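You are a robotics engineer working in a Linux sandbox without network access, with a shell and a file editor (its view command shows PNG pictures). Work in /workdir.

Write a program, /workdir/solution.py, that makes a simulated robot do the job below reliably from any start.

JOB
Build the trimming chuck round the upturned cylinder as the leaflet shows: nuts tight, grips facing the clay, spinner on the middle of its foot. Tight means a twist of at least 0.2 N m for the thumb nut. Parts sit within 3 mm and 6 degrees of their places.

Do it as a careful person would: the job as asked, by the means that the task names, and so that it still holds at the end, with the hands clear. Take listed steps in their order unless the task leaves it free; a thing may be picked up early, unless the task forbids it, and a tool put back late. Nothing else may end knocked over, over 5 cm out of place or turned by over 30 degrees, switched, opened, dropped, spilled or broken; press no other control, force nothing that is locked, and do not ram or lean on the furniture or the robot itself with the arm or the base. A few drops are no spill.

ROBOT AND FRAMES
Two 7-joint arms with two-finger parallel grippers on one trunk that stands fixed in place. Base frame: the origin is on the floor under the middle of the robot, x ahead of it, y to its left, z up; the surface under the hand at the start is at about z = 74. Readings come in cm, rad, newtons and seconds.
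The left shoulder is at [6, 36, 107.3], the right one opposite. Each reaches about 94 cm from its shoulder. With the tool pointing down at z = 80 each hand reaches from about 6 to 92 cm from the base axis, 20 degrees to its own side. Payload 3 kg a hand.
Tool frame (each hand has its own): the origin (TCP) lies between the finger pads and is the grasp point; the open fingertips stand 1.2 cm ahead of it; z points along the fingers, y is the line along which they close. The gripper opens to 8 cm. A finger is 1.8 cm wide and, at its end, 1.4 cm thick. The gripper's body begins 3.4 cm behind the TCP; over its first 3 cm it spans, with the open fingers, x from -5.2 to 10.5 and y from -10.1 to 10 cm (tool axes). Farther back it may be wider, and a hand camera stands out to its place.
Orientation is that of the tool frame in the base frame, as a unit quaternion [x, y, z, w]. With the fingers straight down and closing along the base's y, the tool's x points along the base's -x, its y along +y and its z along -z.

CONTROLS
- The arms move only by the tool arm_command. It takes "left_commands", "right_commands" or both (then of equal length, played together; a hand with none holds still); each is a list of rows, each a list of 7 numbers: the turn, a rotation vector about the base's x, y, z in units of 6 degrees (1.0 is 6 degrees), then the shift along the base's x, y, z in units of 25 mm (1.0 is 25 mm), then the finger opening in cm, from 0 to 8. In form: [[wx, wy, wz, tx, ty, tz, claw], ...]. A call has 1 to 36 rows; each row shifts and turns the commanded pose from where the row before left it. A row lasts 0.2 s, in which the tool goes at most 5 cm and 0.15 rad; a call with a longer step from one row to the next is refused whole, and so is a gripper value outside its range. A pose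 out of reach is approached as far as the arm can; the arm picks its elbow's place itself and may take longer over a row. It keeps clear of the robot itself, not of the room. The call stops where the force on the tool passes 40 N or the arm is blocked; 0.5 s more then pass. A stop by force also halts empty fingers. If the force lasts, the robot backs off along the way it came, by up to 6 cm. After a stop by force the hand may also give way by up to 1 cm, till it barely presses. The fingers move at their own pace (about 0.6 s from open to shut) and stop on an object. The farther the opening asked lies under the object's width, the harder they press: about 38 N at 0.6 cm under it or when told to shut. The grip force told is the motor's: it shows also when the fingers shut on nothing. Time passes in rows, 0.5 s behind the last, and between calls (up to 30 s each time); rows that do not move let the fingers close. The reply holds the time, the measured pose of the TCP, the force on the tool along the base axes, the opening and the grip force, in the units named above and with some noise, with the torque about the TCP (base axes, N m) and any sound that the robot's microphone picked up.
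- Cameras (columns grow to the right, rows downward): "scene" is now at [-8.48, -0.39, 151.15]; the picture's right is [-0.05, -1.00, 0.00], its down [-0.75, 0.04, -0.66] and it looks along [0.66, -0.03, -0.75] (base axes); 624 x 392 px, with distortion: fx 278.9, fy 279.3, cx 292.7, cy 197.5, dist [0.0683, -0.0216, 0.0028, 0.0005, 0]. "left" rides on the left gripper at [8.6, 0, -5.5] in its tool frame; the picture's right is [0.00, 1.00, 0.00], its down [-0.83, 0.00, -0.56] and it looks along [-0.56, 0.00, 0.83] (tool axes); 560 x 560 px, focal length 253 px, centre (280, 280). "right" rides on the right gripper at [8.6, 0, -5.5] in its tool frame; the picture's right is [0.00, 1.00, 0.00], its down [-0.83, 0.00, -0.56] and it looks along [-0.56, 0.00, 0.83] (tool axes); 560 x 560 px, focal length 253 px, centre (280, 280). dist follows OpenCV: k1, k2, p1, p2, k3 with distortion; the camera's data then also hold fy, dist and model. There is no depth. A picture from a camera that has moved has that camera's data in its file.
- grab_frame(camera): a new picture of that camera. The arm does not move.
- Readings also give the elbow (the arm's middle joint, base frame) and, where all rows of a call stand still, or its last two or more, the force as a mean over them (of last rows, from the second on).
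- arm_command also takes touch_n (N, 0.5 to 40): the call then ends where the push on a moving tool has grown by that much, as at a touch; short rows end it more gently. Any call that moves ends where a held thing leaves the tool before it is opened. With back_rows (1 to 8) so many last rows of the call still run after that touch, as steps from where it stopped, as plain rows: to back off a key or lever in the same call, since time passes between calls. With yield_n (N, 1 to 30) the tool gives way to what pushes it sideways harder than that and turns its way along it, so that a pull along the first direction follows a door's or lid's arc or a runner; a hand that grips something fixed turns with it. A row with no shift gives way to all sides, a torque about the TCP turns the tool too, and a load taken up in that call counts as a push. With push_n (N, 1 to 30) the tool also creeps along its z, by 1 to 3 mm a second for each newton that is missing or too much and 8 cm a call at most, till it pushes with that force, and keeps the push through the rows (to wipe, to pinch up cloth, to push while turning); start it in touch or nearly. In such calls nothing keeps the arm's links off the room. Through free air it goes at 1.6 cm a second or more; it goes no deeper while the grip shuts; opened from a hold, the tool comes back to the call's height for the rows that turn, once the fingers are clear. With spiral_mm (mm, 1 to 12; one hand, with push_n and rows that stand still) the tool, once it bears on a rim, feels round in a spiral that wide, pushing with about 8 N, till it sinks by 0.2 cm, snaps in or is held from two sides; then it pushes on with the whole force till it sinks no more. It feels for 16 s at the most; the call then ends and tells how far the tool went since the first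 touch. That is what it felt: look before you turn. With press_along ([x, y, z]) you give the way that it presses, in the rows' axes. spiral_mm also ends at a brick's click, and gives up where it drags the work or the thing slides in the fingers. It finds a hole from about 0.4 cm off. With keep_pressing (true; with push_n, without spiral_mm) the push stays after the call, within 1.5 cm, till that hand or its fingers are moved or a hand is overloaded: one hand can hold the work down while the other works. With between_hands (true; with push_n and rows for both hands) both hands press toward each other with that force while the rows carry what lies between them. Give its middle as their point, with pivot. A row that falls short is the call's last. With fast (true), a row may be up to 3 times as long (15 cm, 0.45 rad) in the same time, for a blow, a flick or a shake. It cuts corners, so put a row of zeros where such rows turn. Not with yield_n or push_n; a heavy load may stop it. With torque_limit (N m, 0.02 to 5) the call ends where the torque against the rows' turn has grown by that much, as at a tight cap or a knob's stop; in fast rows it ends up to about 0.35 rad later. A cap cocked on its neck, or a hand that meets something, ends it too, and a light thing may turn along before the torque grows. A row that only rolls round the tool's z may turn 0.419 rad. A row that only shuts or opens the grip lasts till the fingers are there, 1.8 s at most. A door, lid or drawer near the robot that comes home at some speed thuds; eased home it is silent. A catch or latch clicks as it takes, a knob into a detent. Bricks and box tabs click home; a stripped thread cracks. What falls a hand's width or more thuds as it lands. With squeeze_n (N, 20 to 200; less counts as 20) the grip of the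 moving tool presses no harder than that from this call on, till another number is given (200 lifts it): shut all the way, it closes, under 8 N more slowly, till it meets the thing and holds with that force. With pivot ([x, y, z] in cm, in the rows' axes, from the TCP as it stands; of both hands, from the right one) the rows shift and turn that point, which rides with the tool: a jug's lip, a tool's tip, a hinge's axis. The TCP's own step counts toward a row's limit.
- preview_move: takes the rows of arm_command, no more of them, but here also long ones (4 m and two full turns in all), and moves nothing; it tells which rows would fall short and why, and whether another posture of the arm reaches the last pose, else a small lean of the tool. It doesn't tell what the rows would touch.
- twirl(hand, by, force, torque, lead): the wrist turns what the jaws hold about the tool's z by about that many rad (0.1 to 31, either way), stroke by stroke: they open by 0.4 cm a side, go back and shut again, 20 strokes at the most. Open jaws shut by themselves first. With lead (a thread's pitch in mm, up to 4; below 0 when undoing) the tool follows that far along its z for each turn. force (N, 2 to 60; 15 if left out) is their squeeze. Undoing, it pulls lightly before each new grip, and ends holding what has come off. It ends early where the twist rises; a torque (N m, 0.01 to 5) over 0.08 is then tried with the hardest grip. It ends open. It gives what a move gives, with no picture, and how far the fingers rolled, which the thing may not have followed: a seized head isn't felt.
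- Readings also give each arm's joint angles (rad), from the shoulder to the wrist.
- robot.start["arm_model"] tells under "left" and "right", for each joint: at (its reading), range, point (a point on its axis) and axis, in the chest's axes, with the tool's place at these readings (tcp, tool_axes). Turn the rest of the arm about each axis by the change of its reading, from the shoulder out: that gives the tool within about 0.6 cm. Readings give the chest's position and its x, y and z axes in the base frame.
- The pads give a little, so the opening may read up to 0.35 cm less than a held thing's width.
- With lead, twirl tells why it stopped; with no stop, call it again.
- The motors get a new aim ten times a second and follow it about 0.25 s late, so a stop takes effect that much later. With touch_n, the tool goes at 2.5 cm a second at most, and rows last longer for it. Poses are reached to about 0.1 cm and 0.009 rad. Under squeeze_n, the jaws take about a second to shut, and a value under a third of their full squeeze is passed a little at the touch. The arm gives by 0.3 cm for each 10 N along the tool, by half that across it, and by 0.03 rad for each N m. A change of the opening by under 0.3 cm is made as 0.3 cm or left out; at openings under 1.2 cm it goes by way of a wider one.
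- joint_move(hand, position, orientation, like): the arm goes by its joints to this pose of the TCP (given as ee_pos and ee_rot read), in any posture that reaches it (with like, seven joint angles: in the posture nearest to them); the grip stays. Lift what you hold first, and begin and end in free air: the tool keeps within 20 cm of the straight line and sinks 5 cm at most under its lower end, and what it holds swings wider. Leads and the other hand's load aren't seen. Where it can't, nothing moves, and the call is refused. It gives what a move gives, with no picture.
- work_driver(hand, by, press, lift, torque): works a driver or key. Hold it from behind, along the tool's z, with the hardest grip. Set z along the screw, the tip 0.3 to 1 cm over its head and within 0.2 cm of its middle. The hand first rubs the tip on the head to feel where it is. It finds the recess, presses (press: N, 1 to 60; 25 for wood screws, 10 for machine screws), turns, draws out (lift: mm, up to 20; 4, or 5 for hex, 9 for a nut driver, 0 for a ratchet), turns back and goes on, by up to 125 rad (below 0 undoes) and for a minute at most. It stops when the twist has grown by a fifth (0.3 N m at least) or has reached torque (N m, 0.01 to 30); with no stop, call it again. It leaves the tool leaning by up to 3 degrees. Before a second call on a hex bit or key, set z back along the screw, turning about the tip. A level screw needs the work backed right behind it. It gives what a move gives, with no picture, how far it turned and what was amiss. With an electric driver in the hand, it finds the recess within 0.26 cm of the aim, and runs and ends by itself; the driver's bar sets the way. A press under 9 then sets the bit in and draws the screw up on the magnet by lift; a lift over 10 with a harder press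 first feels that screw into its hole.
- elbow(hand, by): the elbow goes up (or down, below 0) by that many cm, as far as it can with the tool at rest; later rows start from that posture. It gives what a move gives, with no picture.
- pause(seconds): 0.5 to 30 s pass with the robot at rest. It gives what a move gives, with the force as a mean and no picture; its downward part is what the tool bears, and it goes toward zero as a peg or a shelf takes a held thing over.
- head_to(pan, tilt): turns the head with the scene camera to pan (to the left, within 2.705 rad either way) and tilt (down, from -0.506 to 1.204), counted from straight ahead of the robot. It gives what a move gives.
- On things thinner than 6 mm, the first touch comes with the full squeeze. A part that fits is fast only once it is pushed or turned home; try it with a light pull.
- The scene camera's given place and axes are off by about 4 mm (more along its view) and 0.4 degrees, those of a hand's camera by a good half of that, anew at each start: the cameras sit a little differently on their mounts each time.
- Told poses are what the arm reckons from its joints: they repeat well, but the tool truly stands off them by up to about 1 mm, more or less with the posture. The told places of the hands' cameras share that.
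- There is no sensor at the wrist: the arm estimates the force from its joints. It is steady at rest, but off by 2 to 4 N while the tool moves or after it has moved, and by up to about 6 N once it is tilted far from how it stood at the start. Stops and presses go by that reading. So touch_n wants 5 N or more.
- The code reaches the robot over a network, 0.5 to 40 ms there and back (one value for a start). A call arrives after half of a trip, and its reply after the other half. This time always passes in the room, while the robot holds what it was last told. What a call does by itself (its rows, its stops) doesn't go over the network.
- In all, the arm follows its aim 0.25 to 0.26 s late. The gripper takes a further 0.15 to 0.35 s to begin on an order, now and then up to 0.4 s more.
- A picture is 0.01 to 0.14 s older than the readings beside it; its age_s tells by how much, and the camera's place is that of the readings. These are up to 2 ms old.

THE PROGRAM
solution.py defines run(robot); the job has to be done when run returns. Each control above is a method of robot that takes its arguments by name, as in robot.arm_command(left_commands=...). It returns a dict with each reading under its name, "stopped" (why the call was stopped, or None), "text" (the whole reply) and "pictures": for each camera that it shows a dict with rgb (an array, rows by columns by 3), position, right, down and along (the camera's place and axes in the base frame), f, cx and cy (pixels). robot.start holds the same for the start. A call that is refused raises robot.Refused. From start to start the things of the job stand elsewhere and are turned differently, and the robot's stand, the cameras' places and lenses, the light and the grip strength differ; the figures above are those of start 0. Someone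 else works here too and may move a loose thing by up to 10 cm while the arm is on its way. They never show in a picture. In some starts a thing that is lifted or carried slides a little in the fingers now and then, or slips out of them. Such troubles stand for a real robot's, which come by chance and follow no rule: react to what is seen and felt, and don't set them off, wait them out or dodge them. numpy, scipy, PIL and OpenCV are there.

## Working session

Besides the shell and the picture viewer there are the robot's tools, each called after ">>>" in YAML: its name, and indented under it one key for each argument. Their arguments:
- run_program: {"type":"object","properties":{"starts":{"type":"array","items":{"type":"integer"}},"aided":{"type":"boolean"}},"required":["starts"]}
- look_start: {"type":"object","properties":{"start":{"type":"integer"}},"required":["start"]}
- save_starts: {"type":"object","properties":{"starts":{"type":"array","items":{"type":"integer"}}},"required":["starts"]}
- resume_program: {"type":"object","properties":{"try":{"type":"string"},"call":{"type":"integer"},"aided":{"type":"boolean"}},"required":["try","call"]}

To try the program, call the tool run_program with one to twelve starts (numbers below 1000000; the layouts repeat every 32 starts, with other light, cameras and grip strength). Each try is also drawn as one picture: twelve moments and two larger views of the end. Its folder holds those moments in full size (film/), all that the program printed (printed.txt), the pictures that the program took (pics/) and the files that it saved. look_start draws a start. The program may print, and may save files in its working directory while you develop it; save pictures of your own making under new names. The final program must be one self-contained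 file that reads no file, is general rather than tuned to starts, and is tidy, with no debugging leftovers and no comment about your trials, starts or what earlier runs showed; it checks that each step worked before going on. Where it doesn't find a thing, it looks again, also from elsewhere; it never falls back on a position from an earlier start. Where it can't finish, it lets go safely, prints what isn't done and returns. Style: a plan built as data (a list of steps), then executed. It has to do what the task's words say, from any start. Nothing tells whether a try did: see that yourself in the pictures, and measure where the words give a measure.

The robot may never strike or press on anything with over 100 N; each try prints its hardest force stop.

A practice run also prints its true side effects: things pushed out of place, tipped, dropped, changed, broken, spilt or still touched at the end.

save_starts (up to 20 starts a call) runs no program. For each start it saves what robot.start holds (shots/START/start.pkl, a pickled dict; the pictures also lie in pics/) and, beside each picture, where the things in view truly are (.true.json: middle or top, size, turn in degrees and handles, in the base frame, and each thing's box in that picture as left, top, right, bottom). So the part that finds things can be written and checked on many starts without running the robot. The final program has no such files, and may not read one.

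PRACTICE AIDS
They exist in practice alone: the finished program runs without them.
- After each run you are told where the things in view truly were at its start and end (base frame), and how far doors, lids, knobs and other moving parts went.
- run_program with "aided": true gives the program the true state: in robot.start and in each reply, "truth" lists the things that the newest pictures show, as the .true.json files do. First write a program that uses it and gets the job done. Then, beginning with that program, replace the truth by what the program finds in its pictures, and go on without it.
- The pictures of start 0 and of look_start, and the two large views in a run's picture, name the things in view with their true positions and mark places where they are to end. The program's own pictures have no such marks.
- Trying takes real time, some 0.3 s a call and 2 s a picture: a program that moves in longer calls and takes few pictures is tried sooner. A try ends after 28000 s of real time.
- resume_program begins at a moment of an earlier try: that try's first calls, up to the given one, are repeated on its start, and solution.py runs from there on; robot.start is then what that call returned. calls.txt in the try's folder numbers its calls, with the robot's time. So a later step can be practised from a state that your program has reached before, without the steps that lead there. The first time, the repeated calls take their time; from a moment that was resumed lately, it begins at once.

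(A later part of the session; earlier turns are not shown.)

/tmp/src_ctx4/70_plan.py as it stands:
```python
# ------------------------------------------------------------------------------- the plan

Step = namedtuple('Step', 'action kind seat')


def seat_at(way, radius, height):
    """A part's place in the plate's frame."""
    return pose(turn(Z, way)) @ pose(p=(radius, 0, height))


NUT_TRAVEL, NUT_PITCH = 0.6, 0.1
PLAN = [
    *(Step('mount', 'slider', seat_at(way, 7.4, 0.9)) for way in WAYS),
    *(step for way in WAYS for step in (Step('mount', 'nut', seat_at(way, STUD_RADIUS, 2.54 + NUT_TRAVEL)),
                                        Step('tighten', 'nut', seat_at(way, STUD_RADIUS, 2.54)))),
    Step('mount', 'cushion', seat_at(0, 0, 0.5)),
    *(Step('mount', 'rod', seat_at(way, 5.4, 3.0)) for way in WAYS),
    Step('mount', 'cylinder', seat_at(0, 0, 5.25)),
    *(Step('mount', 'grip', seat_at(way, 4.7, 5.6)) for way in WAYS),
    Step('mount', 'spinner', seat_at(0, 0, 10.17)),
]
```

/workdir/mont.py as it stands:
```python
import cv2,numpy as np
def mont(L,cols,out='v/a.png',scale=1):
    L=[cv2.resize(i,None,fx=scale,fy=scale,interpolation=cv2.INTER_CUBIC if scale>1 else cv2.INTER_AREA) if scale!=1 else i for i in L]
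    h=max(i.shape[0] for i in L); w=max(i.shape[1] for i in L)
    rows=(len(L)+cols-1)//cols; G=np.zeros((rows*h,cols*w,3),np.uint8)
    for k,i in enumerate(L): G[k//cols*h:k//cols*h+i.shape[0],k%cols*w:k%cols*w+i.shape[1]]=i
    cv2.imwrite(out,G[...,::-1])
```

```bash
cd /workdir; cat dev.py; cat lg.sh; ls runs 2>/dev/null | tail; ls -d */ 
```

```text
import glob,pickle,json,time,sys,os
for f in sorted(glob.glob('/workdir/src/[0-8]*.py')): exec(compile(open(f).read(),f,'exec'))
from mont import mont
def note(*a,**k): pass
np.set_printoptions(precision=2,suppress=True,linewidth=200)
def load(path):
    L=pickle.load(open(path,'rb')); cams={'left':Camera(),'right':Camera()}
    for l in L: l['view']=View(l['pic'],cams[l['cam']],l['read'][l['cam']+'_gripper_width'])
    return L,cams
def truth(L): return list({(t['name'],tuple(t['centre'])):t for l in L for t in l['truth']}.values())
def draw(view,items,centre=None,r=None,size=400,screens=(),meas=True):
    if centre is None: c=np.array([279.5,279.5]); r=280
    else:
        c,z=view.project(np.array(centre)); r=r*view.f/z
    k=size/(2*r); M=np.array([[k,0,size/2-k*c[0]],[0,k,size/2-k*c[1]]])
    im=cv2.warpAffine(view.rgb,M,(size,size),flags=cv2.INTER_CUBIC).clip(0,255).astype(np.uint8)
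    for shape,T in items:
        e=trace(shape,T,view,screens)
        if len(e.points)==0: continue
        for p,o,s in zip(e.pixels,e.outline,e.sort):
            q=(M[:,:2]@p+M[:,2])*16; cv2.circle(im,(int(q[0]),int(q[1])),14,(0,255,0) if o else (255,0,255) if s>1 else (0,255,255),-1,cv2.LINE_AA,4)
    return im
def label(im,t): cv2.putText(im,t,(3,14),0,.45,(255,255,255),1,cv2.LINE_AA); return im
SH=dict(slider=SLIDER,nut=NUT,rod=ROD,grip=GRIP,spinner=SPINNER,cushion=CUSHION,cyl=CYLINDER)
def kind_of(n): return ([k for k in SH if k in n]+[None])[0]
def calibrated(f):
    L,cams=load(f); t=[t for t in truth(L) if 'plate' in t['name']][0]; P={}
    for h in cams:
        V=[l['view'] for l in L if l['cam']==h and l['tag'] in('plate','stud')]
        if V: P[h]=calibrate(cams[h],pose(turn(Z,t['yaw']+90),t['centre'][:2]+[TABLE+PLATE_HEIGHT]),V)
    return L,cams,P
def truth_of(s):
    seen={}
    for c in ['scene','left','right']:
        for t in json.load(open(f'shots/{s}/pics/000_{c}.true.json'))['things']: seen[(t['name'],tuple(t['centre']))]=t
    return list(seen.values())
def fake_world(TR):
    w=World(); pl=[t for t in TR if 'plate' in t['name']][0]
    TR=list(TR)
    if sum('rod' in t['name'] for t in TR)<3:
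        b=max([t for t in TR if 'board' in t['name']],key=lambda t:t['centre'][1]); r=[t for t in TR if 'rod' in t['name']][0]; TR.remove(r); B=pose(turn(Z,wrap(r['yaw'],90)),b['centre'][:2]+[74.9])
        TR+=[dict(r,centre=list((B@q)[:3,3])) for q in ROD_SLOTS]
    rods=sorted([np.array(t['centre']) for t in TR if 'rod' in t['name']],key=lambda p:p[1])
    yaw=bearing(rods[2]-rods[0])-90; B=pose(turn(Z,yaw),rods[1])@pose(p=(-10,0,-3))
    lx=min((66,71),key=lambda v:abs(v-B[0,3])); ly=B[1,3]-26.5
    w.boards=BOARD.at(B)+BOARD.at(pose(p=(lx,ly-26.5,74.9))); w.furniture=[s.at(B) for s in [RACK]+PEGS]+LEAFLET.at(pose(p=(lx+25.5,ly,74)))
    w.leaflet=w.furniture[-1]; w.walls=[box((lx+34.5,300),(-300,300),(0,300),berth=(1,3)),box((-100,300),(-300,ly-70),(0,300),berth=(1,4))]
    w.cloth=[Solid(circle(10,73,12)+[lx-1,ly+56,0],circle(7,79,12)+[lx-1,ly+56,0],berth=(-1.2,1))]
    w.set_plate(pose(turn(Z,pl['yaw']+90),pl['centre'][:2]+[TABLE+PLATE_HEIGHT]))
    for t in TR:
        k=[KINDS[n] for n in KINDS if n in t['name'] and 'board' not in t['name']]
        if not k: continue
        k=k[0]; c=np.array(t['centre']); R=turn(Z,t['yaw']+(18 if k.name=='nut' else 0))
        if t['tilt']>60: R=R@turn(X,90)
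        elif t['tilt']:
            a=circle(k.shape.radius,0,48); h=w.ground(c+a); e=unit(np.cross((h-h.mean())@a,Z)); R=turn(e,t['tilt'])@R
        w.parts.append(Part(k,pose(R,c)))
    return w
def pics(run):
    """views of a dev run by number, with cameras calibrated as in the run"""
    L={}; cams={'left':Camera(),'right':Camera()}
    with open(f'runs/{run}/pics.pkl','rb') as f:
        while True:
            try: d=pickle.load(f)
            except EOFError: break
            L[d['n']]=d
    for l in open(f'runs/{run}/log.txt'):
        w=l.replace('[',' ').replace(']',' ').split()
        if len(w)>10 and w[3]=='mount' and w[4] in cams: v=np.array(w[5:11],float); cams[w[4]].mount=pose(spin(v[3:]),v[:3])
    for n in range(1,9): View(L[n]['pic'],cams[L[n]['cam']],8)
    def view(n): 
        v=View(L[n]['pic'],cams[L[n]['cam']],L[n]['width']); v.truth=L[n]['truth']; return v
    view.count=len(L)
    return view
def surveyed(run):
    """world as after the survey of a dev run"""
    V=pics(run); views=[V(k) for k in range(1,17)]; w=World(); w.find_fixtures(views[:8]); w.find_boards(views)
    w.parts=[Part(KINDS['rod'],s) for s in w.slots]
    for name in ('cylinder','slider','grip','cushion','nut','spinner'): w.search(KINDS[name],views)
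    arms=[Arm(None,'right'),Arm(None,'left')]
    for a in arms: a.tool=a.parking; a.width=8
    return w,Planner(w,arms),V
#!/bin/bash
# lg.sh run pattern_from [n]
grep -v ' stroke ' runs/$1/log.txt | sed 's/; the commanded pose is now the measured one//; s/| true //; s/  */ /g; s/\[ /[/g' | awk -v p="$2" -v n=${3:-40} 'index($0,p){f=1} f&&c++<n' | cut -c1-170
039_start102
039_start103
039_start104
039_start105
039_start106
039_start107
039_start122
039_start96
039_start97
039_start98
__pycache__/
pics/
runs/
shots/
src/
start0/
v/
```

```bash
cd /workdir; cat src/80_job.py
```

```text
# ------------------------------------------------------------------------------- the work

SURVEY = {'left': [(46, 22, 102), (72, 22, 100), (72, 45, 100), (48, 48, 102)],
          'right': [(46, -5, 102), (70, -8, 100), (72, -35, 100), (46, -35, 102)]}
ELBOW_ROOM = 20
HELD = (0.5, 0.05, 0.5, 1, 10, 1)
SEATED = (0.3, 0.3, 0.05, 1, 1, 10)
SLID = (0.002, 0.002, 0.5, 0.01, 0.01, 0.01)


class Job:
    """Carries out the steps of the plan, checking each and recovering from mishaps."""

    def __init__(self, robot):
        self.robot, self.world = robot, World()
        self.arms = [Arm(robot, 'right'), Arm(robot, 'left')]
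        self.planner = Planner(self.world, self.arms)
        self.first_plate, self.lost, self.blocked = None, None, 0
        self.survey_shifts = itertools.cycle([(0, 0, 0), (-4, 4, 3), (-2, -4, -3)])
        self.rest()

    def rest(self):
        reply = self.robot.pause(seconds=0.5)
        for arm in self.arms:
            arm.read(reply)

    def travel(self, arm, goal):
        """Take an arm to a pose, with the other arm out of its way."""
        for other in self.arms:
            if other is not arm:
                self.park(other)
        self.planner.shunned.append(goal)
        self.move(arm, goal)
        self.planner.shunned.pop()

    def park(self, arm):
        if not close(arm.tool, arm.parking, 2, 10):
            self.move(arm, arm.parking)

    def move(self, arm, goal):
        """Follow a clear way to a pose.  Near a wall go in short stretches, and draw the elbow in if it swings out."""
        poses = self.planner.route(arm, goal)
        while poses:
            if self.world.room(arm.elbow) < ELBOW_ROOM:
                with contextlib.suppress(self.robot.Refused):
                    note('elbow', arm.elbow, self.world.room(arm.elbow))
                    arm.read(self.robot.elbow(hand=arm.name, by=10))
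                    note('   now', arm.elbow)
            rows = max(2, int((self.world.room(arm.elbow) - ELBOW_ROOM) / 2) + 2)
            arm.follow(poses[:rows])
            poses = poses[rows:]

    def look_at(self, point, distance, without=(), avoid=(), arms=None):
        """Take a picture of a point from a free place.  Returns the arm and its view."""
        _, tool, arm = min(((*self.planner.lookout(arm, point, distance, without, avoid), arm)
                            for arm in arms or self.arms), key=first)
        if tool is None:
            raise Trouble('there is no place to look from')
        arm.opening = 8
        self.travel(arm, tool)
        return arm, arm.look()

    # ---- finding things

    def survey(self):
        """Look over the table, calibrate both cameras on the plate, and find all parts."""
        world, views = self.world, []
        elsewhere = next(self.survey_shifts)
        for arm in self.arms:
            arm.go(arm.parking, 4)
        for arm in self.arms:
            for point in SURVEY[arm.name]:
                arm.go(pose(DOWN, np.add(point, elsewhere)), 4)
                views.append(arm.look())
            arm.go(arm.parking, 4)
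        world.find_fixtures(views)
        room = world.room(self.arms[0].parking[:3, 3])
        self.arms[0].parking = shifted(self.arms[0].parking, -np.clip(room - 20, 0, 13) * Y)
        for arm in self.arms:
            near = []
            for _ in range(4):
                near.append(self.look_at(world.plate[:3, 3], 14, avoid=[view.tool for view in near], arms=[arm])[1])
            world.set_plate(calibrate(arm.camera, fit(PLATE, world.plate, near, world.clutter(), LEVEL), near))
            views += near
            note('mount', arm.name, arm.camera.mount[:3, 3], rotvec(arm.camera.mount[:3, :3]), T=world.plate)
        world.find_boards(views)
        self.first_plate = world.plate
        world.parts = [Part(KINDS['rod'], slot) for slot in world.slots]
        for name in ('cylinder', 'slider', 'grip', 'cushion', 'nut', 'spinner'):
            world.search(KINDS[name], views)
        note('survey', len(world.parts))
        return True

    def seek(self, kind, near):
        """Look for the missing parts of a kind: around a point first, then all over the table."""
        middle, views = self.world.plate[:3, 3], []
        everywhere = lattice((44, 66, 88), middle[1] + span(48, 16), [TABLE])
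        around = near * [1, 1, 0] + circle(10, TABLE, 4, phase=45)
        for points in ([near], around, *np.array_split(everywhere[np.argsort(norm(everywhere - near))], 3)):
            for point in points:
                point = point * [1, 1, 0] + (self.world.ground(point[None])[0] + 1) * Z
                if min(solid.distance(point) for solid in self.world.walls + [self.world.leaflet]) > 1:
                    with contextlib.suppress(Trouble):
                        views.append(self.look_at(point, 20, avoid=[view.tool for view in views[-1:]])[1])
            if views and not self.world.search(kind, views, strict=True):
                return
        self.world.search(kind, views)
        if not self.world.loose(kind):
            raise Hopeless(f'no {kind.name} can be found')

    def find_plate_again(self):
        views, middle = [], self.world.plate[:3, 3]
        for _ in range(2):
            views.append(self.look_at(middle, 22, avoid=[view.tool for view in views])[1])
        self.world.find_plate(middle, views)

    def check_on(self, part, views):
        """Measure a loose part anew; if it is gone, look for it and start the step afresh."""
        if not self.world.follow(part, views):
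            self.lose(part)

    def lose(self, part):
        self.world.parts.remove(part)
        self.lost = part
        raise Trouble(f'the {part.kind.name} is not where it was')

    # ---- handling parts

    def take(self, part, choose):
        """Look at a part, grasp it as choose() says, and lift it.  Returns the move."""
        arm, view = self.look_at(part.middle, 9, [part])
        views = {arm: [view]}
        self.check_on(part, [view])
        for _ in range(4):
            move = choose()
            if move is None:
                raise Trouble(f'the {part.kind.name} cannot be taken')
            arm, before = move.arm, part.T
            note('move', part.kind.name, arm.name, move.final, round(move.cost, 1), 'lean', round(lean(move.pick)), move.final and round(lean(move.place)), 'open', move.opening)
            arm.opening = max(move.opening, 6)
            self.travel(arm, backed(move.pick, 5))
            views.setdefault(arm, []).append(arm.look())
            self.check_on(part, views[arm][-2:])
            if close(before, part.T, 0.25, 4):
                break
        pick, held = part.T @ inverse(before) @ move.pick, move.held
        self.planner.shunned.append(pick)
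        arm.straddle(pick, move.opening, backed(pick, 4))
        arm.set_fingers(0, squeeze_n=part.kind.squeeze)
        note('gripped', round(arm.width, 2), arm.force)
        if arm.width < 0.3:
            self.lose(part)
        if move.width + 0.35 <= arm.width < move.opening - 0.5 and apart(pick @ held, part.T)[1] > 8:
            held = inverse(pick) @ part.T  # taken askew, it has not turned into line
        elif not -0.6 < arm.width - move.width < 0.35:
            raise Trouble(f'the fingers did not close on the {part.kind.name} as they should')
        self.planner.shunned.pop()
        self.world.parts.remove(part)
        view = arm.look()
        drift = (inverse(view.tool) @ pick @ held - held)[:3, 3] * [1, 0, 1]
        self.lost, arm.load, arm.load_width = part, Part(part.kind, shifted(held, drift)), arm.width
        self.record_load(arm, view)
        arm.go(raised(arm.tool, 4.5), 1)
        return move

    def record_load(self, arm, view):
        """Note how a part looks that has just been grasped and is known to lie as planned, or nearly."""
        load, screens = arm.load, self.world.screens()
        planned = view.tool @ load.T
        seen = fit(load.kind.shape, planned, [view], screens, HELD, view.tool[:3, :3])
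        good, fair = (match(load.kind.shape, T, [view], screens) or -1 for T in (seen, planned))
        note('record', round(good, 2), round(fair, 2), (seen - planned)[:3, 3] @ view.tool[:3, :3], rotvec(seen[:3, :3] @ planned[:3, :3].T) @ view.tool[:3, :3], T=planned)
        if good > load.kind.clear:
            load.seen = inverse(view.tool) @ seen
            load.T = shifted(load.T, (load.seen - load.T)[1, 3] * Y)
            if good > max(fair + 0.2, 0.68) and not close(seen, planned, 0.7, 4):
                load.T = load.seen

    def measure_load(self, arm, view):
        """Follow the load if it has turned in the fingers or slid along them since it was last seen.

        One picture tells little about the distance, so what looks like a slide across the fingers
        is taken back along the line of sight.
        """
        load, axes = arm.load, view.tool[:3, :3]
        shape, before = load.kind.shape, view.tool @ load.seen
        slides = before[:3, 3] + np.outer(np.arange(0, shape.radius, 0.1), axes[:, 2])
        slid = pose(before[:3, :3], slides[sweep(shape, before[:3, :3], slides, [view]).argmax()])
        guesses = [before] + [fit(shape, T, [view], (), sigma, axes) for T in (before, slid) for sigma in (SLID, HELD)]
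        goods = np.array([match(shape, T, [view]) or -1 for T in guesses])
        seen = inverse(view.tool) @ guesses[(goods - [0, 0.08, 0.25, 0.2, 0.33]).argmax()]
        note('load', goods, (seen - load.seen)[:3, 3], rotvec(seen[:3, :3] @ load.seen[:3, :3].T), T=view.tool @ seen @ inverse(load.seen) @ load.T)
        if goods.max() < 0.15 and shape.colour in ('blue', 'red', 'yellow'):
            raise Trouble(f'the {load.kind.name} sits badly in the fingers')
        change, sight = seen @ inverse(load.seen), seen[:3, 3] - CAMERA_MOUNT[:3, 3]
        load.T, load.seen = shifted(change, -sight * change[0, 3] / sight[0]) @ load.T, seen

    def let_go(self, arm, rise):
        """Open the fingers a little and leave upward.  Returns the part, loose where it was let go."""
        part = Part(arm.load.kind, arm.tool @ arm.load.T)
        self.world.parts.append(part)
        arm.load = self.lost = None
        arm.set_fingers(arm.width + 0.9)
        arm.go(raised(arm.tool, rise), 1)
        return part

    def set_down(self, arm):
        """Put the load on a free spot of the table."""
        kind = arm.load.kind
        self.planner.detours += 1
        place = self.planner.setting_down(arm, arm.load, arm.load.T, arm.width)[1]
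        if place is None:
            raise Hopeless(f'there is no place to put the {kind.name} down')
        note('set down', round(lean(place)), place[:3, 3])
        self.travel(arm, raised(place, 4))
        arm.settle(raised(place, 4))
        arm.feel(raised(place, -0.1), 6, 0.3)
        part = self.let_go(arm, 5)
        R = align(kind.lying(part.T)[1], Z) @ part.T[:3, :3]
        part.T = pose(R, [*part.T[:2, 3], TABLE + kind.height(R)])

    def insert(self, arm, move, seat):
        """Bring the load over its seat, measure both, and lower it by touch till it is home."""
        kind, world = arm.load.kind, self.world
        seat = seat @ kind.turns[apart(world.plate @ seat @ kind.turns, move.place @ move.held)[1].argmin()]
        aside = 0.4 * (kind.shape is GRIP) * (world.plate @ seat)[:3, 0]
        self.travel(arm, shifted(move.place, (kind.travel + 3) * Z + aside))
        for attempt in range(3):
            view = arm.look()
            self.measure_load(arm, view)
            world.refit_plate([view], world.clutter() + kind.shape.at(view.tool @ arm.load.T))
            place = self.aim(kind, seat, [view], kind.shape.at(view.tool @ arm.load.T)) @ inverse(arm.load.T)
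            if self.planner.placing(arm, arm.load, arm.load.T, raised(place, kind.gap + 0.3), arm.width) == np.inf:
                raise Trouble(f'the {kind.name} has shifted too far in the fingers')
            above = raised(place, kind.travel + 0.4)
            if arm.feel(shifted(above, aside), 10, 0.5):
                raise Jammed(f'the {kind.name} met something on its way down')
            arm.settle(above)
            end = raised(place, kind.gap or -0.25)
            arm.feel(end, 6)
            note('touch', round(arm.tool[2, 3] - place[2, 3], 2), arm.force, (arm.tool - place)[:2, 3])
            if kind.push > 6:
                arm.feel(raised(place, -1), kind.push, 0.1)
                note('push', round(arm.tool[2, 3] - place[2, 3], 2), arm.force)
            if attempt and arm.tool[2, 3] - place[2, 3] > kind.gap + kind.short < kind.travel:
                arm.play([arm.tool], push_n=max(kind.push, 8), spiral_mm=1 + attempt, press_along=[0, 0, -1])
                arm.feel(shifted(arm.tool, (end - arm.tool)[2, 3] * Z), 6)
                note('spiral', round(arm.tool[2, 3] - place[2, 3], 2), arm.force, (arm.tool - place)[:2, 3])
            if -0.6 < arm.tool[2, 3] - place[2, 3] < kind.gap + kind.short:
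                arm.play([raised(arm.tool, 0.025 * max(abs(arm.force[2]) - 3, 0))])
                return
            arm.go(raised(place, kind.travel + 3), 1)
        raise Jammed(f'the {kind.name} does not go in')

    def press(self, arm, newtons):
        """Push the part under the hand fully home with the shut fingers."""
        above = arm.tool
        arm.set_fingers(0, squeeze_n=20)
        arm.feel(raised(above, -4), 6, 0.3)
        note('pressing', above[2, 3] - arm.tool[2, 3], arm.force)
        arm.feel(raised(arm.tool, -1.5), newtons, 0.1)
        note('pressed', above[2, 3] - arm.tool[2, 3], arm.force)
        arm.play(arm.glide(arm.tool, above, 1))

    def aim(self, kind, seat, views, screens):
        """Where a part has to go.  For the spinner, the cylinder as the views show it counts most."""
        goal = self.world.plate @ seat
        if kind.shape is SPINNER:
            cylinder = next(part for part in self.world.parts if part.kind.shape is CYLINDER)
            T = fit(CYLINDER, cylinder.T, views, screens + self.world.screens(cylinder), SEATED, slack=0.3)
            note('cylinder', (T - cylinder.T)[:3, 3], T=T)
            goal[:2, 3] += 0.7 * (T - goal)[:2, 3]
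        return goal

    def centre(self, arm, part, seat):
        """The fingers centre a part along one line only: pinch it once more where it stands, across that line."""
        hold = self.planner.pinching(arm, part, arm.tool)
        if hold:
            tool, opening = hold
            self.travel(arm, backed(tool, 4))
            view = arm.look()
            self.world.refit_plate([view], self.world.clutter())
            tool = shifted(tool, (self.aim(part.kind, seat, [view], []) - part.T)[:3, 3] * [1, 1, 0])
            note('centre', ((T := fit(part.kind.shape, part.T, [view], self.world.screens(part), SEATED, slack=0.3)) - self.aim(part.kind, seat, [view], []))[:3, 3] @ tool[:3, :3], T=T)
            arm.straddle(tool, opening, backed(tool, 2))
            arm.set_fingers(0, squeeze_n=20)
            arm.set_fingers(opening)
            arm.go(raised(arm.tool, 3), 1)

    def is_home(self, part, seat, views):
        """Whether the views show a part on its seat.  If so, it counts as mounted."""
        kind, screens = part.kind, self.world.screens(part)
        self.world.refit_plate(views, self.world.clutter())
        goal = kind.twin(self.aim(kind, seat, views, []), part.T)
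        T = fit(kind.shape, goal, views, screens, SEATED, slack=0.3)
        good = match(kind.shape, T, views, screens) or -1
        note('home', kind.name, round(good, 2), (T - goal)[:3, 3], rotvec(T[:3, :3] @ goal[:3, :3].T), T=T)
        leeway = {SPINNER: 0.17, GRIP: 0.3}.get(kind.shape, 0.22), 4 if len(kind.turns) < 10 else 20
        home = good > 0.7 * kind.clear and close(T, goal, *leeway)
        part.T, part.seat = T, inverse(self.world.plate) @ T if home else None
        return home

    def confirm(self, part, seat, arm, view):
        """Whether a part is on its seat, if need be in a second view.  If not, find out where it is."""
        views = [view]
        if not self.is_home(part, seat, views):
            views.append(self.look_at(part.middle, 9, [part], [view.tool], [arm])[1])
            if not self.is_home(part, seat, views):
                self.check_on(part, views)
        return part.seat is not None

    def review(self):
        """Check those mounted parts that nothing holds down."""
        mounted = self.world.mounted()
        for part in mounted:
            covered = any(norm((other.middle - part.middle)[:2]) < 1 < other.middle[2] - part.middle[2]
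                          for other in mounted)
            if part.kind.shape in (CUSHION, ROD, CYLINDER) and not covered:
                self.confirm(part, part.seat, *self.look_at(part.middle, 9, [part]))

    def clear_way(self, works, keep, near):
        """Move aside a loose part that stands in the way of something; failing that, allow brushing the cloth."""
        def works_without(parts):
            with self.world.lacking(parts):
                return works()

        blockers = sorted((part for part in self.world.loose() if part not in keep),
                          key=lambda part: min(norm(part.middle - point) for point in near))[:7]
        if works_without(blockers):
            for part in blockers[::-1]:
                if works_without([other for other in blockers if other is not part]):
                    blockers.remove(part)
            for part in filter(self.planner.staging, blockers):
                return self.put_aside(part)
        self.world.cloth, self.planner.shunned, self.blocked = [], [], self.blocked + 1
        raise (Trouble if self.blocked < 4 else Hopeless)('the way is blocked')

    def drag(self, part):
        """Draw a part that no grasp reaches into the open with a fingertip.  Returns whether that can be tried."""
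        plan, before = self.planner.dragging(part), part.middle
        if plan is None:
            return False
        arm, opening, tool, shift = plan
        note('drag', arm.name, opening, lean(tool), tool[:3, 1], shift)
        arm.opening = opening
        self.travel(arm, backed(tool, 5))
        self.planner.shunned.append(tool)
        self.check_on(part, [arm.look()])
        if norm(part.middle - before) > 0.7:
            raise Trouble(f'the {part.kind.name} has moved')
        arm.go(raised(tool, 0.8), 1)
        if not arm.feel(raised(tool, -0.7), 5, 0.1):
            raise Trouble(f'the fingertip missed the {part.kind.name}')
        note('pressed', arm.tool[2, 3] - tool[2, 3], arm.force)
        stroke = arm.glide(arm.tool, shifted(arm.tool, shift), 0.3)
        arm.play([arm.tool] * 4 + stroke, push_n=7, press_along=[0, 0, -1])
        note('dragged', (arm.tool - tool)[:3, 3], arm.force)
        arm.go(raised(arm.tool, 4), 1)
        part.T = shifted(part.T, (arm.tool - tool)[:3, 3] * [1, 1, 0])
        return True

    def put_aside(self, part):
        self.set_down(self.take(part, lambda: self.planner.staging(part)).arm)

    # ---- the steps

    def draw_plate(self):
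        """If a stud is hard to reach, draw the plate a little nearer.  Returns whether nothing is left to do."""
        world, planner = self.world, self.planner
        plan = planner.remoteness(world.plate) > EASY_REACH and planner.towing(self.first_plate)
        if not plan:
            return True
        arm, tool, shift, moved = plan
        note('tow', arm.name, tool[:3, 3], shift, planner.remoteness(world.plate), planner.remoteness(moved), T=moved)
        for part in world.loose():
            if DISC.at(moved).distance(apply(part.T, part.kind.shape.corners)).min() < 1 and planner.staging(part):
                return self.put_aside(part)
        arm.opening, before = 3, world.plate
        self.travel(arm, raised(tool, 5))
        world.refit_plate([arm.look()], world.clutter())
        if arm.feel(shifted(tool, (world.plate - before)[:3, 3]), 8, 0.5):
            raise Trouble('the fingers met something by the stud')
        arm.set_fingers(0, squeeze_n=20)
        note('stud', arm.width, arm.force)
        if not 0.3 < arm.width < 0.9:
            raise Trouble('the fingers missed the stud')
        arm.go(shifted(arm.tool, shift), 0.3)
        note('towed', arm.tool[:3, 3], arm.force)
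        arm.set_fingers(3)
        arm.go(raised(arm.tool, 5), 1)
        world.set_plate(moved)
        self.find_plate_again()
        note('found', planner.remoteness(world.plate), T=world.plate)
        return False

    def mount(self, kind, seat):
        """One attempt to put a part of a kind on its seat.  Returns whether it is there."""
        world, planner = self.world, self.planner
        if not world.loose(kind):
            self.seek(kind, world.plate[:3, 3])
        strays = [part for part in world.loose() if norm((part.T - world.plate)[:2, 3]) < PLATE_RADIUS]
        for part in strays:
            if part.kind is not kind:
                return self.put_aside(part)
        parts = strays or world.loose(kind)
        move = planner.next_move(parts, seat)
        if move is None:
            for part in parts:
                self.check_on(part, [self.look_at(part.middle, 9, [part])[1]])
            move = planner.next_move(parts, seat)
        if move is None and any(map(self.drag, parts)):
            return False
        if move is None:
            return self.clear_way(lambda: any(map(planner.staging, parts)) or any(map(planner.dragging, parts)),
                                  parts, [part.middle for part in parts])
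        part = move.part
        if not move.final and planner.detours > 1 and part.upright and part.middle[0] < 55 and not self.blocked:
            return self.clear_way(lambda: planner.mounting(part, seat), [part], [world.plate[:3, 3], part.middle])
        move = self.take(part, lambda: planner.next_move([part], seat))
        if not move.final:
            return self.set_down(move.arm)
        self.insert(move.arm, move, seat)
        part = self.let_go(move.arm, kind.travel + 3 + 2 * (kind.shape is CYLINDER))
        if kind.shape is GRIP:
            self.press(move.arm, kind.push)
        move.arm.set_fingers(6)
        if kind.shape is SPINNER:
            self.centre(move.arm, part, seat)
        return self.confirm(part, seat, move.arm, move.arm.look())

    def gauge(self, arm, nut, seat):
        """Measure how high a nut stands on its stud and how it is turned."""
        world, view = self.world, arm.look()
        world.refit_plate([view], world.clutter())
        heights = (world.plate @ seat)[:3, 3] + np.outer(np.arange(0, 0.8, 0.1), Z)
        good, T = best_fit(NUT, [(R, heights) for R in nut.kind.orientations[0]], [view], world.screens(nut),
                           (0.02, 0.02, 0.5, 0.5, 0.5, 15), 0.2, 3)
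        note('gauge', round(good, 2), (T - world.plate @ seat)[:3, 3], T=T)
        if good < nut.kind.clear:
            raise Trouble('the nut is not seen on its stud')
        nut.T = nut.kind.twin(pose(turn(Z, bearing(T[:, 0])), T[:3, 3]), nut.T)
        nut.seat = inverse(world.plate) @ nut.T

    def turn_nut(self, nut, seat, degrees):
        """Turn a nut with the hardest grip, stroke by stroke.  Returns how far it lagged, up to whole flats."""
        def seated():
            return self.world.plate @ pose(nut.seat[:3, :3], seat[:3, 3])

        def turned(by):
            return seated() @ pose(turn(Z, -by), -NUT_PITCH * by / 360 * Z) @ hold

        if not self.planner.strokes(seated(), degrees):
            self.clear_way(lambda: self.planner.strokes(seated(), degrees), [], [nut.middle])
            raise Trouble('something stood in the way of the nut')
        _, arm, hold, sweep = self.planner.strokes(seated(), degrees)
        note('strokes', arm.name, round(lean(turned(0))), sweep)
        arm.opening = 6
        self.travel(arm, raised(turned(0), 4))
        self.gauge(arm, nut, seat)
        arm.straddle(turned(0), NUT_OPENING, raised(turned(0), 2))
        count = int(np.ceil(degrees / sweep))
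        arc = [turned(by) for by in np.linspace(0, degrees / count, int(degrees / count / 8) + 2)]
        for stroke in range(count):
            if stroke:
                arm.follow(arc[-2::-1])
            arm.set_fingers(0, squeeze_n=200)
            if not 2 < arm.width < 2.8:
                raise Trouble('the fingers missed the nut')
            arm.follow(arc[1:])
            note('stroke', stroke, arm.width, arm.force)
            arm.set_fingers(NUT_OPENING)
        arm.go(raised(arm.tool, 4), 1)
        arm.set_fingers(6)
        before = nut.seat
        self.gauge(arm, nut, seat)
        return (bearing(nut.seat[:, 0]) - bearing(before[:, 0]) + degrees) % 36

    def tighten(self, seat):
        """One attempt to screw a nut down.  Returns whether it is tight.

        The hardest grip slips over the nut's corners at about 0.4 N m, so a nut that is down and
        stays behind in a last short stroke is tight.
        """
        nut = self.world.occupant(seat)
        self.turn_nut(nut, seat, 360 * (max((nut.seat - seat)[2, 3], 0) / NUT_PITCH + 0.5))
        slack = (nut.seat - seat)[2, 3]
        if slack > NUT_TRAVEL - 0.1:
            nut.seat = None
            raise Trouble('the nut has not caught the thread')
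        if slack > 0.12:
            return False
        lag = self.turn_nut(nut, seat, 24)
        note('lag', round(lag))
        return 12 < lag < 30

    def recover(self, trouble):
        """Get the hands free and the picture of the table right again after a mishap."""
        self.rest()
        for arm in self.arms:
            if arm.load and arm.width < 0.6 * arm.load_width:
                self.lost.T, arm.load = arm.tool @ arm.load.T, None
            if not arm.load and arm.opening == 0:
                arm.set_fingers(arm.width + 1)
            if arm.tool[2, 3] < 90:
                arm.play(arm.glide(arm.tool, raised(backed(arm.tool, 1), 5), 1))
            if arm.load:
                self.set_down(arm)
        if isinstance(trouble, Moved):
            self.find_plate_again()
        if self.lost:
            self.seek(self.lost.kind, self.lost.middle)
            self.lost = None
        if isinstance(trouble, Jammed):
            self.review()

    def carry_out(self, step, done):
        """Attempt a step till it is done.  A part of the steps before that has come off is put back first."""
        action, trouble = getattr(self, step.action), None
        mounts = [earlier.arguments for earlier in done if earlier.action == 'mount']
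        self.planner.shunned, self.planner.detours, self.blocked = [], 0, 0
        for _ in range(24):
            try:
                if trouble:
                    self.recover(trouble)
                trouble = None
                vacant = [(kind, seat) for kind, seat in mounts if not self.world.occupant(seat)]
                if vacant:
                    self.mount(*vacant[0])
                elif action(*step.arguments):
                    return
            except (Trouble, self.robot.Refused) as error:
                print(f'{step.name}: {error}')
                trouble = error
        raise Hopeless('too many attempts')

    def withdraw(self):
        """Let go of anything held and park both hands."""
        for _ in range(3):
            with contextlib.suppress(Trouble, Hopeless, self.robot.Refused):
                self.lost = None
                if any(arm.load or arm.opening == 0 for arm in self.arms):
                    self.recover(None)
                for arm in self.arms:
                    self.park(arm)
                return
        for arm in self.arms:
            with contextlib.suppress(Trouble, self.robot.Refused):
                if arm.load:
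                    arm.feel(raised(arm.tool, TABLE - arm.tool[2, 3]), 6, 0.4)
                    self.let_go(arm, 10)


def run(robot):
    job, done = Job(robot), []
    try:
        for step in PLAN:
            job.carry_out(step, done)
            done.append(step)
    except Exception as error:
        note('EXC', traceback.format_exc()[-1500:])
        print(f'Stopped: {error}.  Not done: ' + ', '.join(step.name for step in PLAN[len(done):]))
    job.withdraw()
```

```bash
cd /workdir; cat src/40_world.py src/70_plan.py src/90_dev.py
```

```text
# ---------------------------------------------------------------------- what is on the table

class Trouble(Exception):
    """Something did not go as planned."""


class Moved(Trouble):
    """The plate has to be found again."""


class Jammed(Trouble):
    """A part does not go in, so those that are mounted have to be checked."""


class Hopeless(Exception):
    """The job cannot be finished."""


class Part:
    """A part: loose at pose T, or mounted, with its seat given in the plate's frame.

    In a hand, T is its pose in the tool frame, and seen is the pose that best fits its picture:
    the two differ because the grip squashes it.
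    """

    def __init__(self, kind, T):
        self.kind, self.T, self.seat, self.seen = kind, T, None, T

    def solids(self):
        return self.kind.shape.at(self.T)

    @property
    def middle(self):
        return self.T[:3, 3]

    @property
    def upright(self):
        return self.kind.lying(self.T)[0] == 0


def peaks(values, points, spacing, least):
    """The points of highest value, some way apart, best first."""
    values = values.copy()
    while values.max() > least:
        best = points[values.argmax()]
        yield best
        values[norm(points - best) < spacing] = least


def table_points(step, height):
    """A grid over the table, and the shape of a picture of it."""
    xs, ys = np.arange(31, 102, step), np.arange(-84, 84, step)
    return lattice(xs, ys, [height]), (len(xs), len(ys))


def views_of(point, views, screens=(), count=3):
    """The nearest views that show a point."""
    around = point + circle(1.0, 0.5, 6)
    showing = [view for view in views if view.sees(around, screens).mean() > 0.6]
    return sorted(showing, key=lambda view: norm(view.eye - point))[:count]


def best_fit(shape, starts, views, screens, sigma, slack, keep):
    """Sweep each (orientation, centres) start, refine the best few and return (match, pose)."""
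    swept = []
    for R, centres in starts:
        scores = sweep(shape, R, centres, views, screens, slack / 2)
        swept.append((scores.max(), pose(R, centres[scores.argmax()])))
    swept.sort(key=first, reverse=True)
    fitted = [fit(shape, T, views, screens, sigma, slack=slack) for _, T in swept[:keep]]
    return max(((match(shape, T, views, screens) or -1, T) for T in fitted), key=first)


def first(pair):
    return pair[0]


class World:
    """The plate, the parts and whatever the hands must keep clear of."""

    def __init__(self):
        self.plate, self.plate_solids, self.parts = None, [], []
        self.boards, self.furniture, self.walls, self.cloth = [], [], [], []
        self.leaflet, self.slots = None, []

    def set_plate(self, T):
        self.plate, self.plate_solids = T, PLATE.at(T)
        for part in self.mounted():
            part.T = T @ part.seat

    def screens(self, *without):
        """What may stand in a camera's way."""
        return self.plate_solids + self.clutter(*without)

    def clutter(self, *without):
        return self.furniture + [solid for part in self.parts if part not in without for solid in part.solids()]

    @contextlib.contextmanager
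    def lacking(self, parts):
        """The table as it would be without some parts."""
        everything, self.parts = self.parts, [part for part in self.parts if part not in parts]
        yield
        self.parts = everything

    def loose(self, kind=None):
        return [part for part in self.parts if part.seat is None and kind in (None, part.kind)]

    def mounted(self):
        return [part for part in self.parts if part.seat is not None]

    def occupant(self, seat):
        return next((part for part in self.mounted() if close(part.seat, seat, 1, 181)), None)

    def obstacles(self, *without):
        return self.screens(*without) + self.boards + self.walls + self.cloth + [TABLE_TOP]

    def room(self, point):
        return min((wall.distance(point) for wall in self.walls), default=100)

    def ground(self, points):
        """The height of the surface under each point."""
        heights = np.full(len(points), TABLE)
        for solid in self.boards + self.plate_solids[:1]:
            over = solid.distance(points * [1, 1, 0] + solid.centre[2] * Z) < 0
            heights[over] = solid.corners[:, 2].max()
        return heights

    def find_boards(self, views):
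        """Find the two boards and the rack on the left one.  Returns the point between them."""
        points, shape = table_points(1.0, TABLE + BOARD_HEIGHT)
        wood = cv2.blur(colour_map('wood', points, views).reshape(shape), (21, 27)).ravel()
        boards = []
        for middle in itertools.islice(peaks(wood, points, 30, 0.35), 2):
            starts = [(turn(Z, yaw), middle + lattice(span(4, 0.5), span(4, 0.5), [0])) for yaw in range(-44, 45, 4)]
            boards.append(best_fit(BOARD, starts, views_of(middle, views, count=4), (), LEVEL, 1.0, 3)[1])
        if len(boards) < 2:
            raise Trouble('the boards were not found')
        left = max(boards, key=lambda T: T[1, 3])
        self.boards = [solid for T in boards for solid in BOARD.at(T)]
        self.furniture = [solid.at(left) for solid in [RACK] + PEGS] + [self.leaflet] * bool(self.leaflet)
        self.slots = [left @ slot for slot in ROD_SLOTS]
        return (boards[0][:3, 3] + boards[1][:3, 3]) / 2

    def find_fixtures(self, views):
        """Find the boards, the plate between them, the leaflet, the walls and the cloth."""
        self.leaflet = None
        self.find_plate(self.find_boards(views), views)
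        middle = self.plate[:3, 3] * [1, 1, 0] + [25, 0, TABLE]
        starts = [(turn(Z, yaw), middle + lattice(span(10, 0.5), span(10, 0.5), [0])) for yaw in range(-12, 13, 3)]
        leaflet = best_fit(LEAFLET, starts, views_of(middle - 10 * X, views, count=6), (), LEVEL, 1.0, 3)[1]
        self.leaflet = LEAFLET.at(leaflet)[0]
        self.furniture.append(self.leaflet)
        self.walls = [box((leaflet[0, 3] + 9, 300), (-300, 300), (0, 300), berth=(1, 3))]

        points, shape = table_points(1.0, TABLE)
        purple = (colour_map('purple', points, views).reshape(shape) > 0.5).sum(0) > 8
        if purple.any():
            self.walls.append(box((-100, 300), (-300, points[:shape[1], 1][purple].max()), (0, 300), berth=(1, 4)))
        self.cloth = []
        self.find_cloth(views)

    def find_plate(self, near, views):
        """Look for the plate around a point: by its rim, then by its studs and rails."""
        middle = near * [1, 1, 0] + (TABLE + PLATE_HEIGHT) * Z
        views = views_of(middle, views, self.furniture, 4)
        for reach, step, yaws in ((12, 0.5, [0]), (1, 0.25, range(-60, 60, 3))):
            starts = [(turn(Z, yaw), middle + lattice(span(reach, step), span(reach, step), [0])) for yaw in yaws]
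            good, T = best_fit(PLATE, starts, views, self.furniture, LEVEL, 2 * step, 4)
            middle = T[:3, 3]
        if good < 0.1:
            raise Trouble('the plate was not found')
        if self.plate is not None:
            T = min((T @ pose(turn(Z, way)) for way in WAYS), key=lambda twin: apart(twin, self.plate)[1])
        self.set_plate(T)

    def refit_plate(self, views, screens):
        """Measure the plate anew in close views, by its rings."""
        level = pose(turn(Z, bearing(self.plate[:, 0])), [*self.plate[:2, 3], TABLE + PLATE_HEIGHT])
        found = []
        for start in (level, fit(PLATE, level, views, screens, LEVEL, slack=0.8)):
            before = screens + PLATE.at(start)[1:]
            T = fit(RINGS, start, views, before, (0.3, 0.3, 0.1, 0.2, 0.2, 2), slack=0.2)
            found.append(((match(RINGS, T, views, before) or -1) + (match(PLATE, T, views, screens) or 0), T))
        good, T = max(found, key=first)
        note('plate', round(good, 2), *np.round(apart(T, self.plate), 2))
        if good < 0.2:
            raise Moved('the plate is not where it was')
        self.set_plate(T)

    def find_cloth(self, views):
        """Wrap each large yellow heap, sector by sector, in solids that rise from its rim."""
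        points, shape = table_points(1.0, TABLE + 1)
        yellow = colour_map('yellow', points, views, self.furniture).reshape(shape) > 0.5
        heaps, _ = ndimage.label(ndimage.binary_opening(ndimage.binary_fill_holes(yellow), np.ones((3, 3))))
        points[:, 2] += np.minimum(1.5 * ndimage.distance_transform_edt(heaps), 4).ravel()
        for heap in np.flatnonzero(np.bincount(heaps.ravel())[1:] > 80) + 1:
            tops = points[heaps.ravel() == heap]
            for way in range(0, 360, 45):
                sector = tops[np.abs(wrap(bearing((tops - tops.mean(0)).T) - way)) < 30]
                feet = (sector[:, None] * [1, 1, 0] + square(0.6, TABLE - 3)).reshape(-1, 3)
                self.cloth += [Solid(sector, feet, berth=(-0.8, 1))] if len(sector) else []

    def slot_at(self, kind, point):
        return next((slot for slot in self.slots if kind.shape is ROD and norm(slot[:3, 3] - point) < 1), None)

    def locate(self, kind, near, views, screens, reach=1.5):
        """The likeliest pose of a part of some kind near a point, as (match, pose)."""
        views = views_of(near, views, screens)
        if not views:
            return -1, pose(p=near)
        if self.slot_at(kind, near) is not None:
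            slot = self.slot_at(kind, near)
            start = slot[:3, :3], slot[:3, 3] + lattice(span(0.6, 0.1), span(0.6, 0.1), [0])
            good, T = best_fit(ROD, [start], views, screens, (0.3, 0.3, 0.003, 0.01, 0.01, 3), 0.2, 1)
            return good + 0.15, T
        screens = [solid for solid in screens if any(
            solid.hides(view.eye, near[None], kind.shape.radius + reach)[0] for view in views)]
        grid = near * [1, 1, 0] + lattice(span(reach, 0.25), span(reach, 0.25), [0])
        around = circle(kind.shape.radius, 0, 24)
        heights = self.ground(near + around)
        stances = [(np.eye(3), grid + self.ground(grid)[:, None] * Z)]
        if np.ptp(heights) > 0:
            edge = unit(np.cross((heights - heights.mean()) @ around, Z))
            stances += [(turn(edge, tilt), grid + heights.min() * Z) for tilt in (12, 24)]
        found = []
        for rest, orientations in enumerate(kind.orientations):
            starts = [(tilt @ R, feet + kind.height(tilt @ R) * Z)
                      for tilt, feet in stances[:1 if rest else None] for R in orientations]
            rough = best_fit(kind.shape, starts, views, screens, FREE, 0.5, 3)[1]
            found.append(self.rested(kind, rough, views, screens))
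        return max(((good - kind.doubts[kind.lying(T)[0]], T) for good, T in found), key=first)

    def rested(self, kind, T, views, screens):
        """Refine a pose: level on its surface, unless the pictures clearly show it otherwise."""
        T = fit(kind.shape, T, views, screens)
        under = self.ground(apply(T, kind.shape.corners))
        R = align(kind.lying(T)[1], Z) @ T[:3, :3]
        ray = T[:3, 3] - np.mean([view.eye for view in views], 0)
        middle = T[:3, 3] + ray * (under.max() + kind.height(R) - T[2, 3]) / ray[2]
        level = fit(kind.shape, pose(R, middle), views, screens, LEVEL)
        good, tilted = (match(kind.shape, guess, views, screens) or -1 for guess in (level, T))
        tilted -= (0.05 if np.ptp(under) > 0 else 0.2) + (apply(T, kind.shape.corners)[:, 2].min() < under.min() - 0.5)
        good, T = max(good, tilted), level if good > tilted or close(level, T, 0.35, 3) else T
        sunk = max([(solid.distance(apply(T, 0.7 * kind.shape.skin)) < -0.05).mean() for solid in screens] + [0])
        return good - (sunk > 0.45), T

    def follow(self, part, views):
        """Measure a loose part anew in close views.  Returns whether it is still there."""
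        kind, screens = part.kind, self.screens(part)
        good, T = self.locate(kind, part.middle, views, screens)
        if self.slot_at(kind, part.middle) is None:
            again, near = self.rested(kind, part.T, views, screens)
            doubt = 0 if kind.shape is ROD else kind.doubts[kind.lying(near)[0]]
            good, T = max((again - doubt, near), (good, T), key=first)
        latest = match(kind.shape, T, views[-1:], screens)
        good = good if latest is None else min(good, latest + 0.25)
        note('follow', kind.name, round(good, 2), *np.round(apart(kind.twin(T, part.T), part.T), 2), T=T)
        if good > kind.clear:
            part.T = kind.twin(T, part.T)
        return good > kind.clear

    def spots(self, kind, views, screens):
        """Where a part of some kind may be: by its colour, or, if it is a rod, in the rack or by its outline."""
        points, shape = table_points(5 if kind.shape is ROD else 0.5, 0)
        points[:, 2] = self.ground(points) + kind.height(np.eye(3))
        if kind.shape is not ROD:
            tint = colour_map(kind.shape.colour, points, views, screens).reshape(shape)
            size = 2 * int(1.2 * kind.shape.radius) + 1
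            values = (cv2.blur(tint, (size, size)) - cv2.blur(tint, (3 * size + 2,) * 2)).ravel()
        else:
            yield from (slot[:3, 3] for slot in self.slots)
            values = np.zeros(len(points))
            for k, middle in enumerate(points):
                near = views_of(middle, views, screens, 2)
                tile = middle * [1, 1, 0] + lattice(span(2.5, 0.25), span(2.5, 0.25), [0])
                tile[:, 2] = self.ground(tile)
                for R in itertools.chain(*kind.orientations) if near else ():
                    scores = sweep(kind.shape, R, tile + kind.height(R) * Z, near, screens)
                    if scores.max() > values[k]:
                        values[k], points[k] = scores.max(), tile[scores.argmax()] + kind.height(R) * Z
        for solid in self.walls + self.cloth + [self.leaflet]:
            values[solid.distance(points) < 0.8] = 0
        values[np.abs(points[:, 1] - self.plate[1, 3]) > TABLE_REACH] = 0
        yield from peaks(values, points, 2.2, 0.12)

    def search(self, kind, views, strict=False):
        """Look in the views for the parts of a kind that are missing.  Returns how many still are."""
        missing = kind.count - sum(part.kind is kind for part in self.parts)
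        screens, found, sure = self.screens(), [], kind.clear + 0.2
        spots = (spot for spot in self.spots(kind, views, screens) if not self.taken(spot, 0.4))
        for spot in itertools.islice(spots, 3 * missing + (9 if kind.shape is ROD else 3) if missing else 0):
            if any(good > kind.clear and kind.shape.distance(apply(inverse(T), spot)) < 0.5 for good, T in found):
                continue
            found.append(self.locate(kind, spot, views, screens))
            if sum(good > sure for good, _ in found) == missing:
                break
        for good, T in sorted(found, key=first, reverse=True):
            if missing and good > (sure if strict else kind.clear) and not self.taken(T[:3, 3], 0.4):
                self.parts.append(Part(kind, T))
                missing -= 1
        return missing

    def taken(self, point, margin):
        return any(part.kind.shape.distance(apply(inverse(part.T), point)) < margin for part in self.parts)

# ------------------------------------------------------------------------------- the plan

# A step is the method of Job with that name, and its arguments.
Step = namedtuple('Step', 'name action arguments')
NUT_TRAVEL, NUT_PITCH = 0.6, 0.1


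def seat_at(way, radius, height):
    """A part's place in the plate's frame."""
    return pose(turn(Z, way)) @ pose(p=(radius, 0, height))


def mount_step(name, way, radius, height):
    return Step(f'mount a {name}', 'mount', (KINDS[name], seat_at(way, radius, height)))


PLAN = [
    Step('find the parts', 'survey', ()),
    Step('have the plate within reach', 'draw_plate', ()),
    *(mount_step('slider', way, 7.4, 0.9) for way in WAYS),
    *(step for way in WAYS for step in (mount_step('nut', way, STUD_RADIUS, 2.54 + NUT_TRAVEL),
                                        Step('tighten a nut', 'tighten', (seat_at(way, STUD_RADIUS, 2.54),)))),
    mount_step('cushion', 0, 0, 0.5),
    *(mount_step('rod', way, 5.4, 3.0) for way in WAYS),
    mount_step('cylinder', 0, 0, 5.25),
    *(mount_step('grip', way, 4.7, 5.6) for way in WAYS),
    mount_step('spinner', 0, 0, 10.17),
]

# ---- development only
import pickle, time, traceback, sys
np.set_printoptions(precision=2, suppress=True, linewidth=200)
_LOG = open('log.txt', 'w'); _STATE = {'truth': [], 't': 0, 'calls': 0, 'pics': 0, 't0': time.time()}
def note(*words, T=None):
    extra = ''
    if T is not None and _STATE['truth']:
        t = min(_STATE['truth'], key=lambda t: norm(T[:3, 3] - t['centre']))
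        extra = f"| true {t['name'].split()[-1]} err {T[:3, 3] - t['centre']} yaw {bearing(T[:, 0]):.0f}/{t['yaw']} tilt {angle(T[:3, 2], Z):.0f}/{t['tilt']}"
    elif T is not None:
        extra = f"| at {T[:3, 3]} yaw {bearing(T[:, 0]):.0f} tilt {angle(T[:3, 2], Z):.0f}"
    print(f"[{_STATE['t']:.0f}s c{_STATE['calls']} p{_STATE['pics']}]", *[np.round(w, 2) if isinstance(w, float) else w for w in words], extra, file=_LOG, flush=True)
class _Spy:
    def __init__(self, robot): self._r = robot; self.Refused = robot.Refused; self.start = robot.start
    def __getattr__(self, name):
        def call(**kw):
            _STATE['calls'] += 1
            r = getattr(self._r, name)(**kw)
            _STATE['t'] = r.get('t', _STATE['t'])
            if name == 'grab_frame':
                _STATE['pics'] += 1; _STATE['truth'] = r.get('truth') or []
                h = kw['camera']; pickle.dump(dict(n=_STATE['pics'], cam=h, pic=r['pictures'][h], truth=r.get('truth'), width=_STATE.get(h)), _PICS); _PICS.flush()
            for h in ('left', 'right'):
                if h + '_gripper_width' in r: _STATE[h] = r[h + '_gripper_width']
                if h + '_elbow' in r: _STATE['elbow'] = min(_STATE.get('elbow', 0), r[h + '_elbow'][1])
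            for k in r:
                if 'sound' in k or 'heard' in k: note('SOUND', k, r[k])
            if r.get('stopped') and 'as much as was asked' not in r['stopped']: note('STOP', r['stopped'])
            return r
        return call
_PICS = open('pics.pkl', 'wb')
_run, _carry, _print = run, Job.carry_out, print
def _carry_out(self, step, done):
    note('=====', step.name, step.arguments and round(bearing(step.arguments[-1][:, 0])))
    pickle.dump(dict(world=self.world, mounts=[(a.camera, a.bias) for a in self.arms]), open(f"state{_STATE['calls']}.pkl", 'wb')) if False else None
    _carry(self, step, done)
Job.carry_out = _carry_out
def print(*a, **k):
    _print(*a, **k)
    if 'file' not in k: note('!!!', *a)
def run(robot):
    try: _run(_Spy(robot))
    except Exception: print(traceback.format_exc()[-1200:])
    print(f"t {_STATE['t']:.0f} calls {_STATE['calls']} pics {_STATE['pics']} real {time.time() - _STATE['t0']:.0f} cpu {time.process_time():.0f} elbow {_STATE['elbow']}")
```

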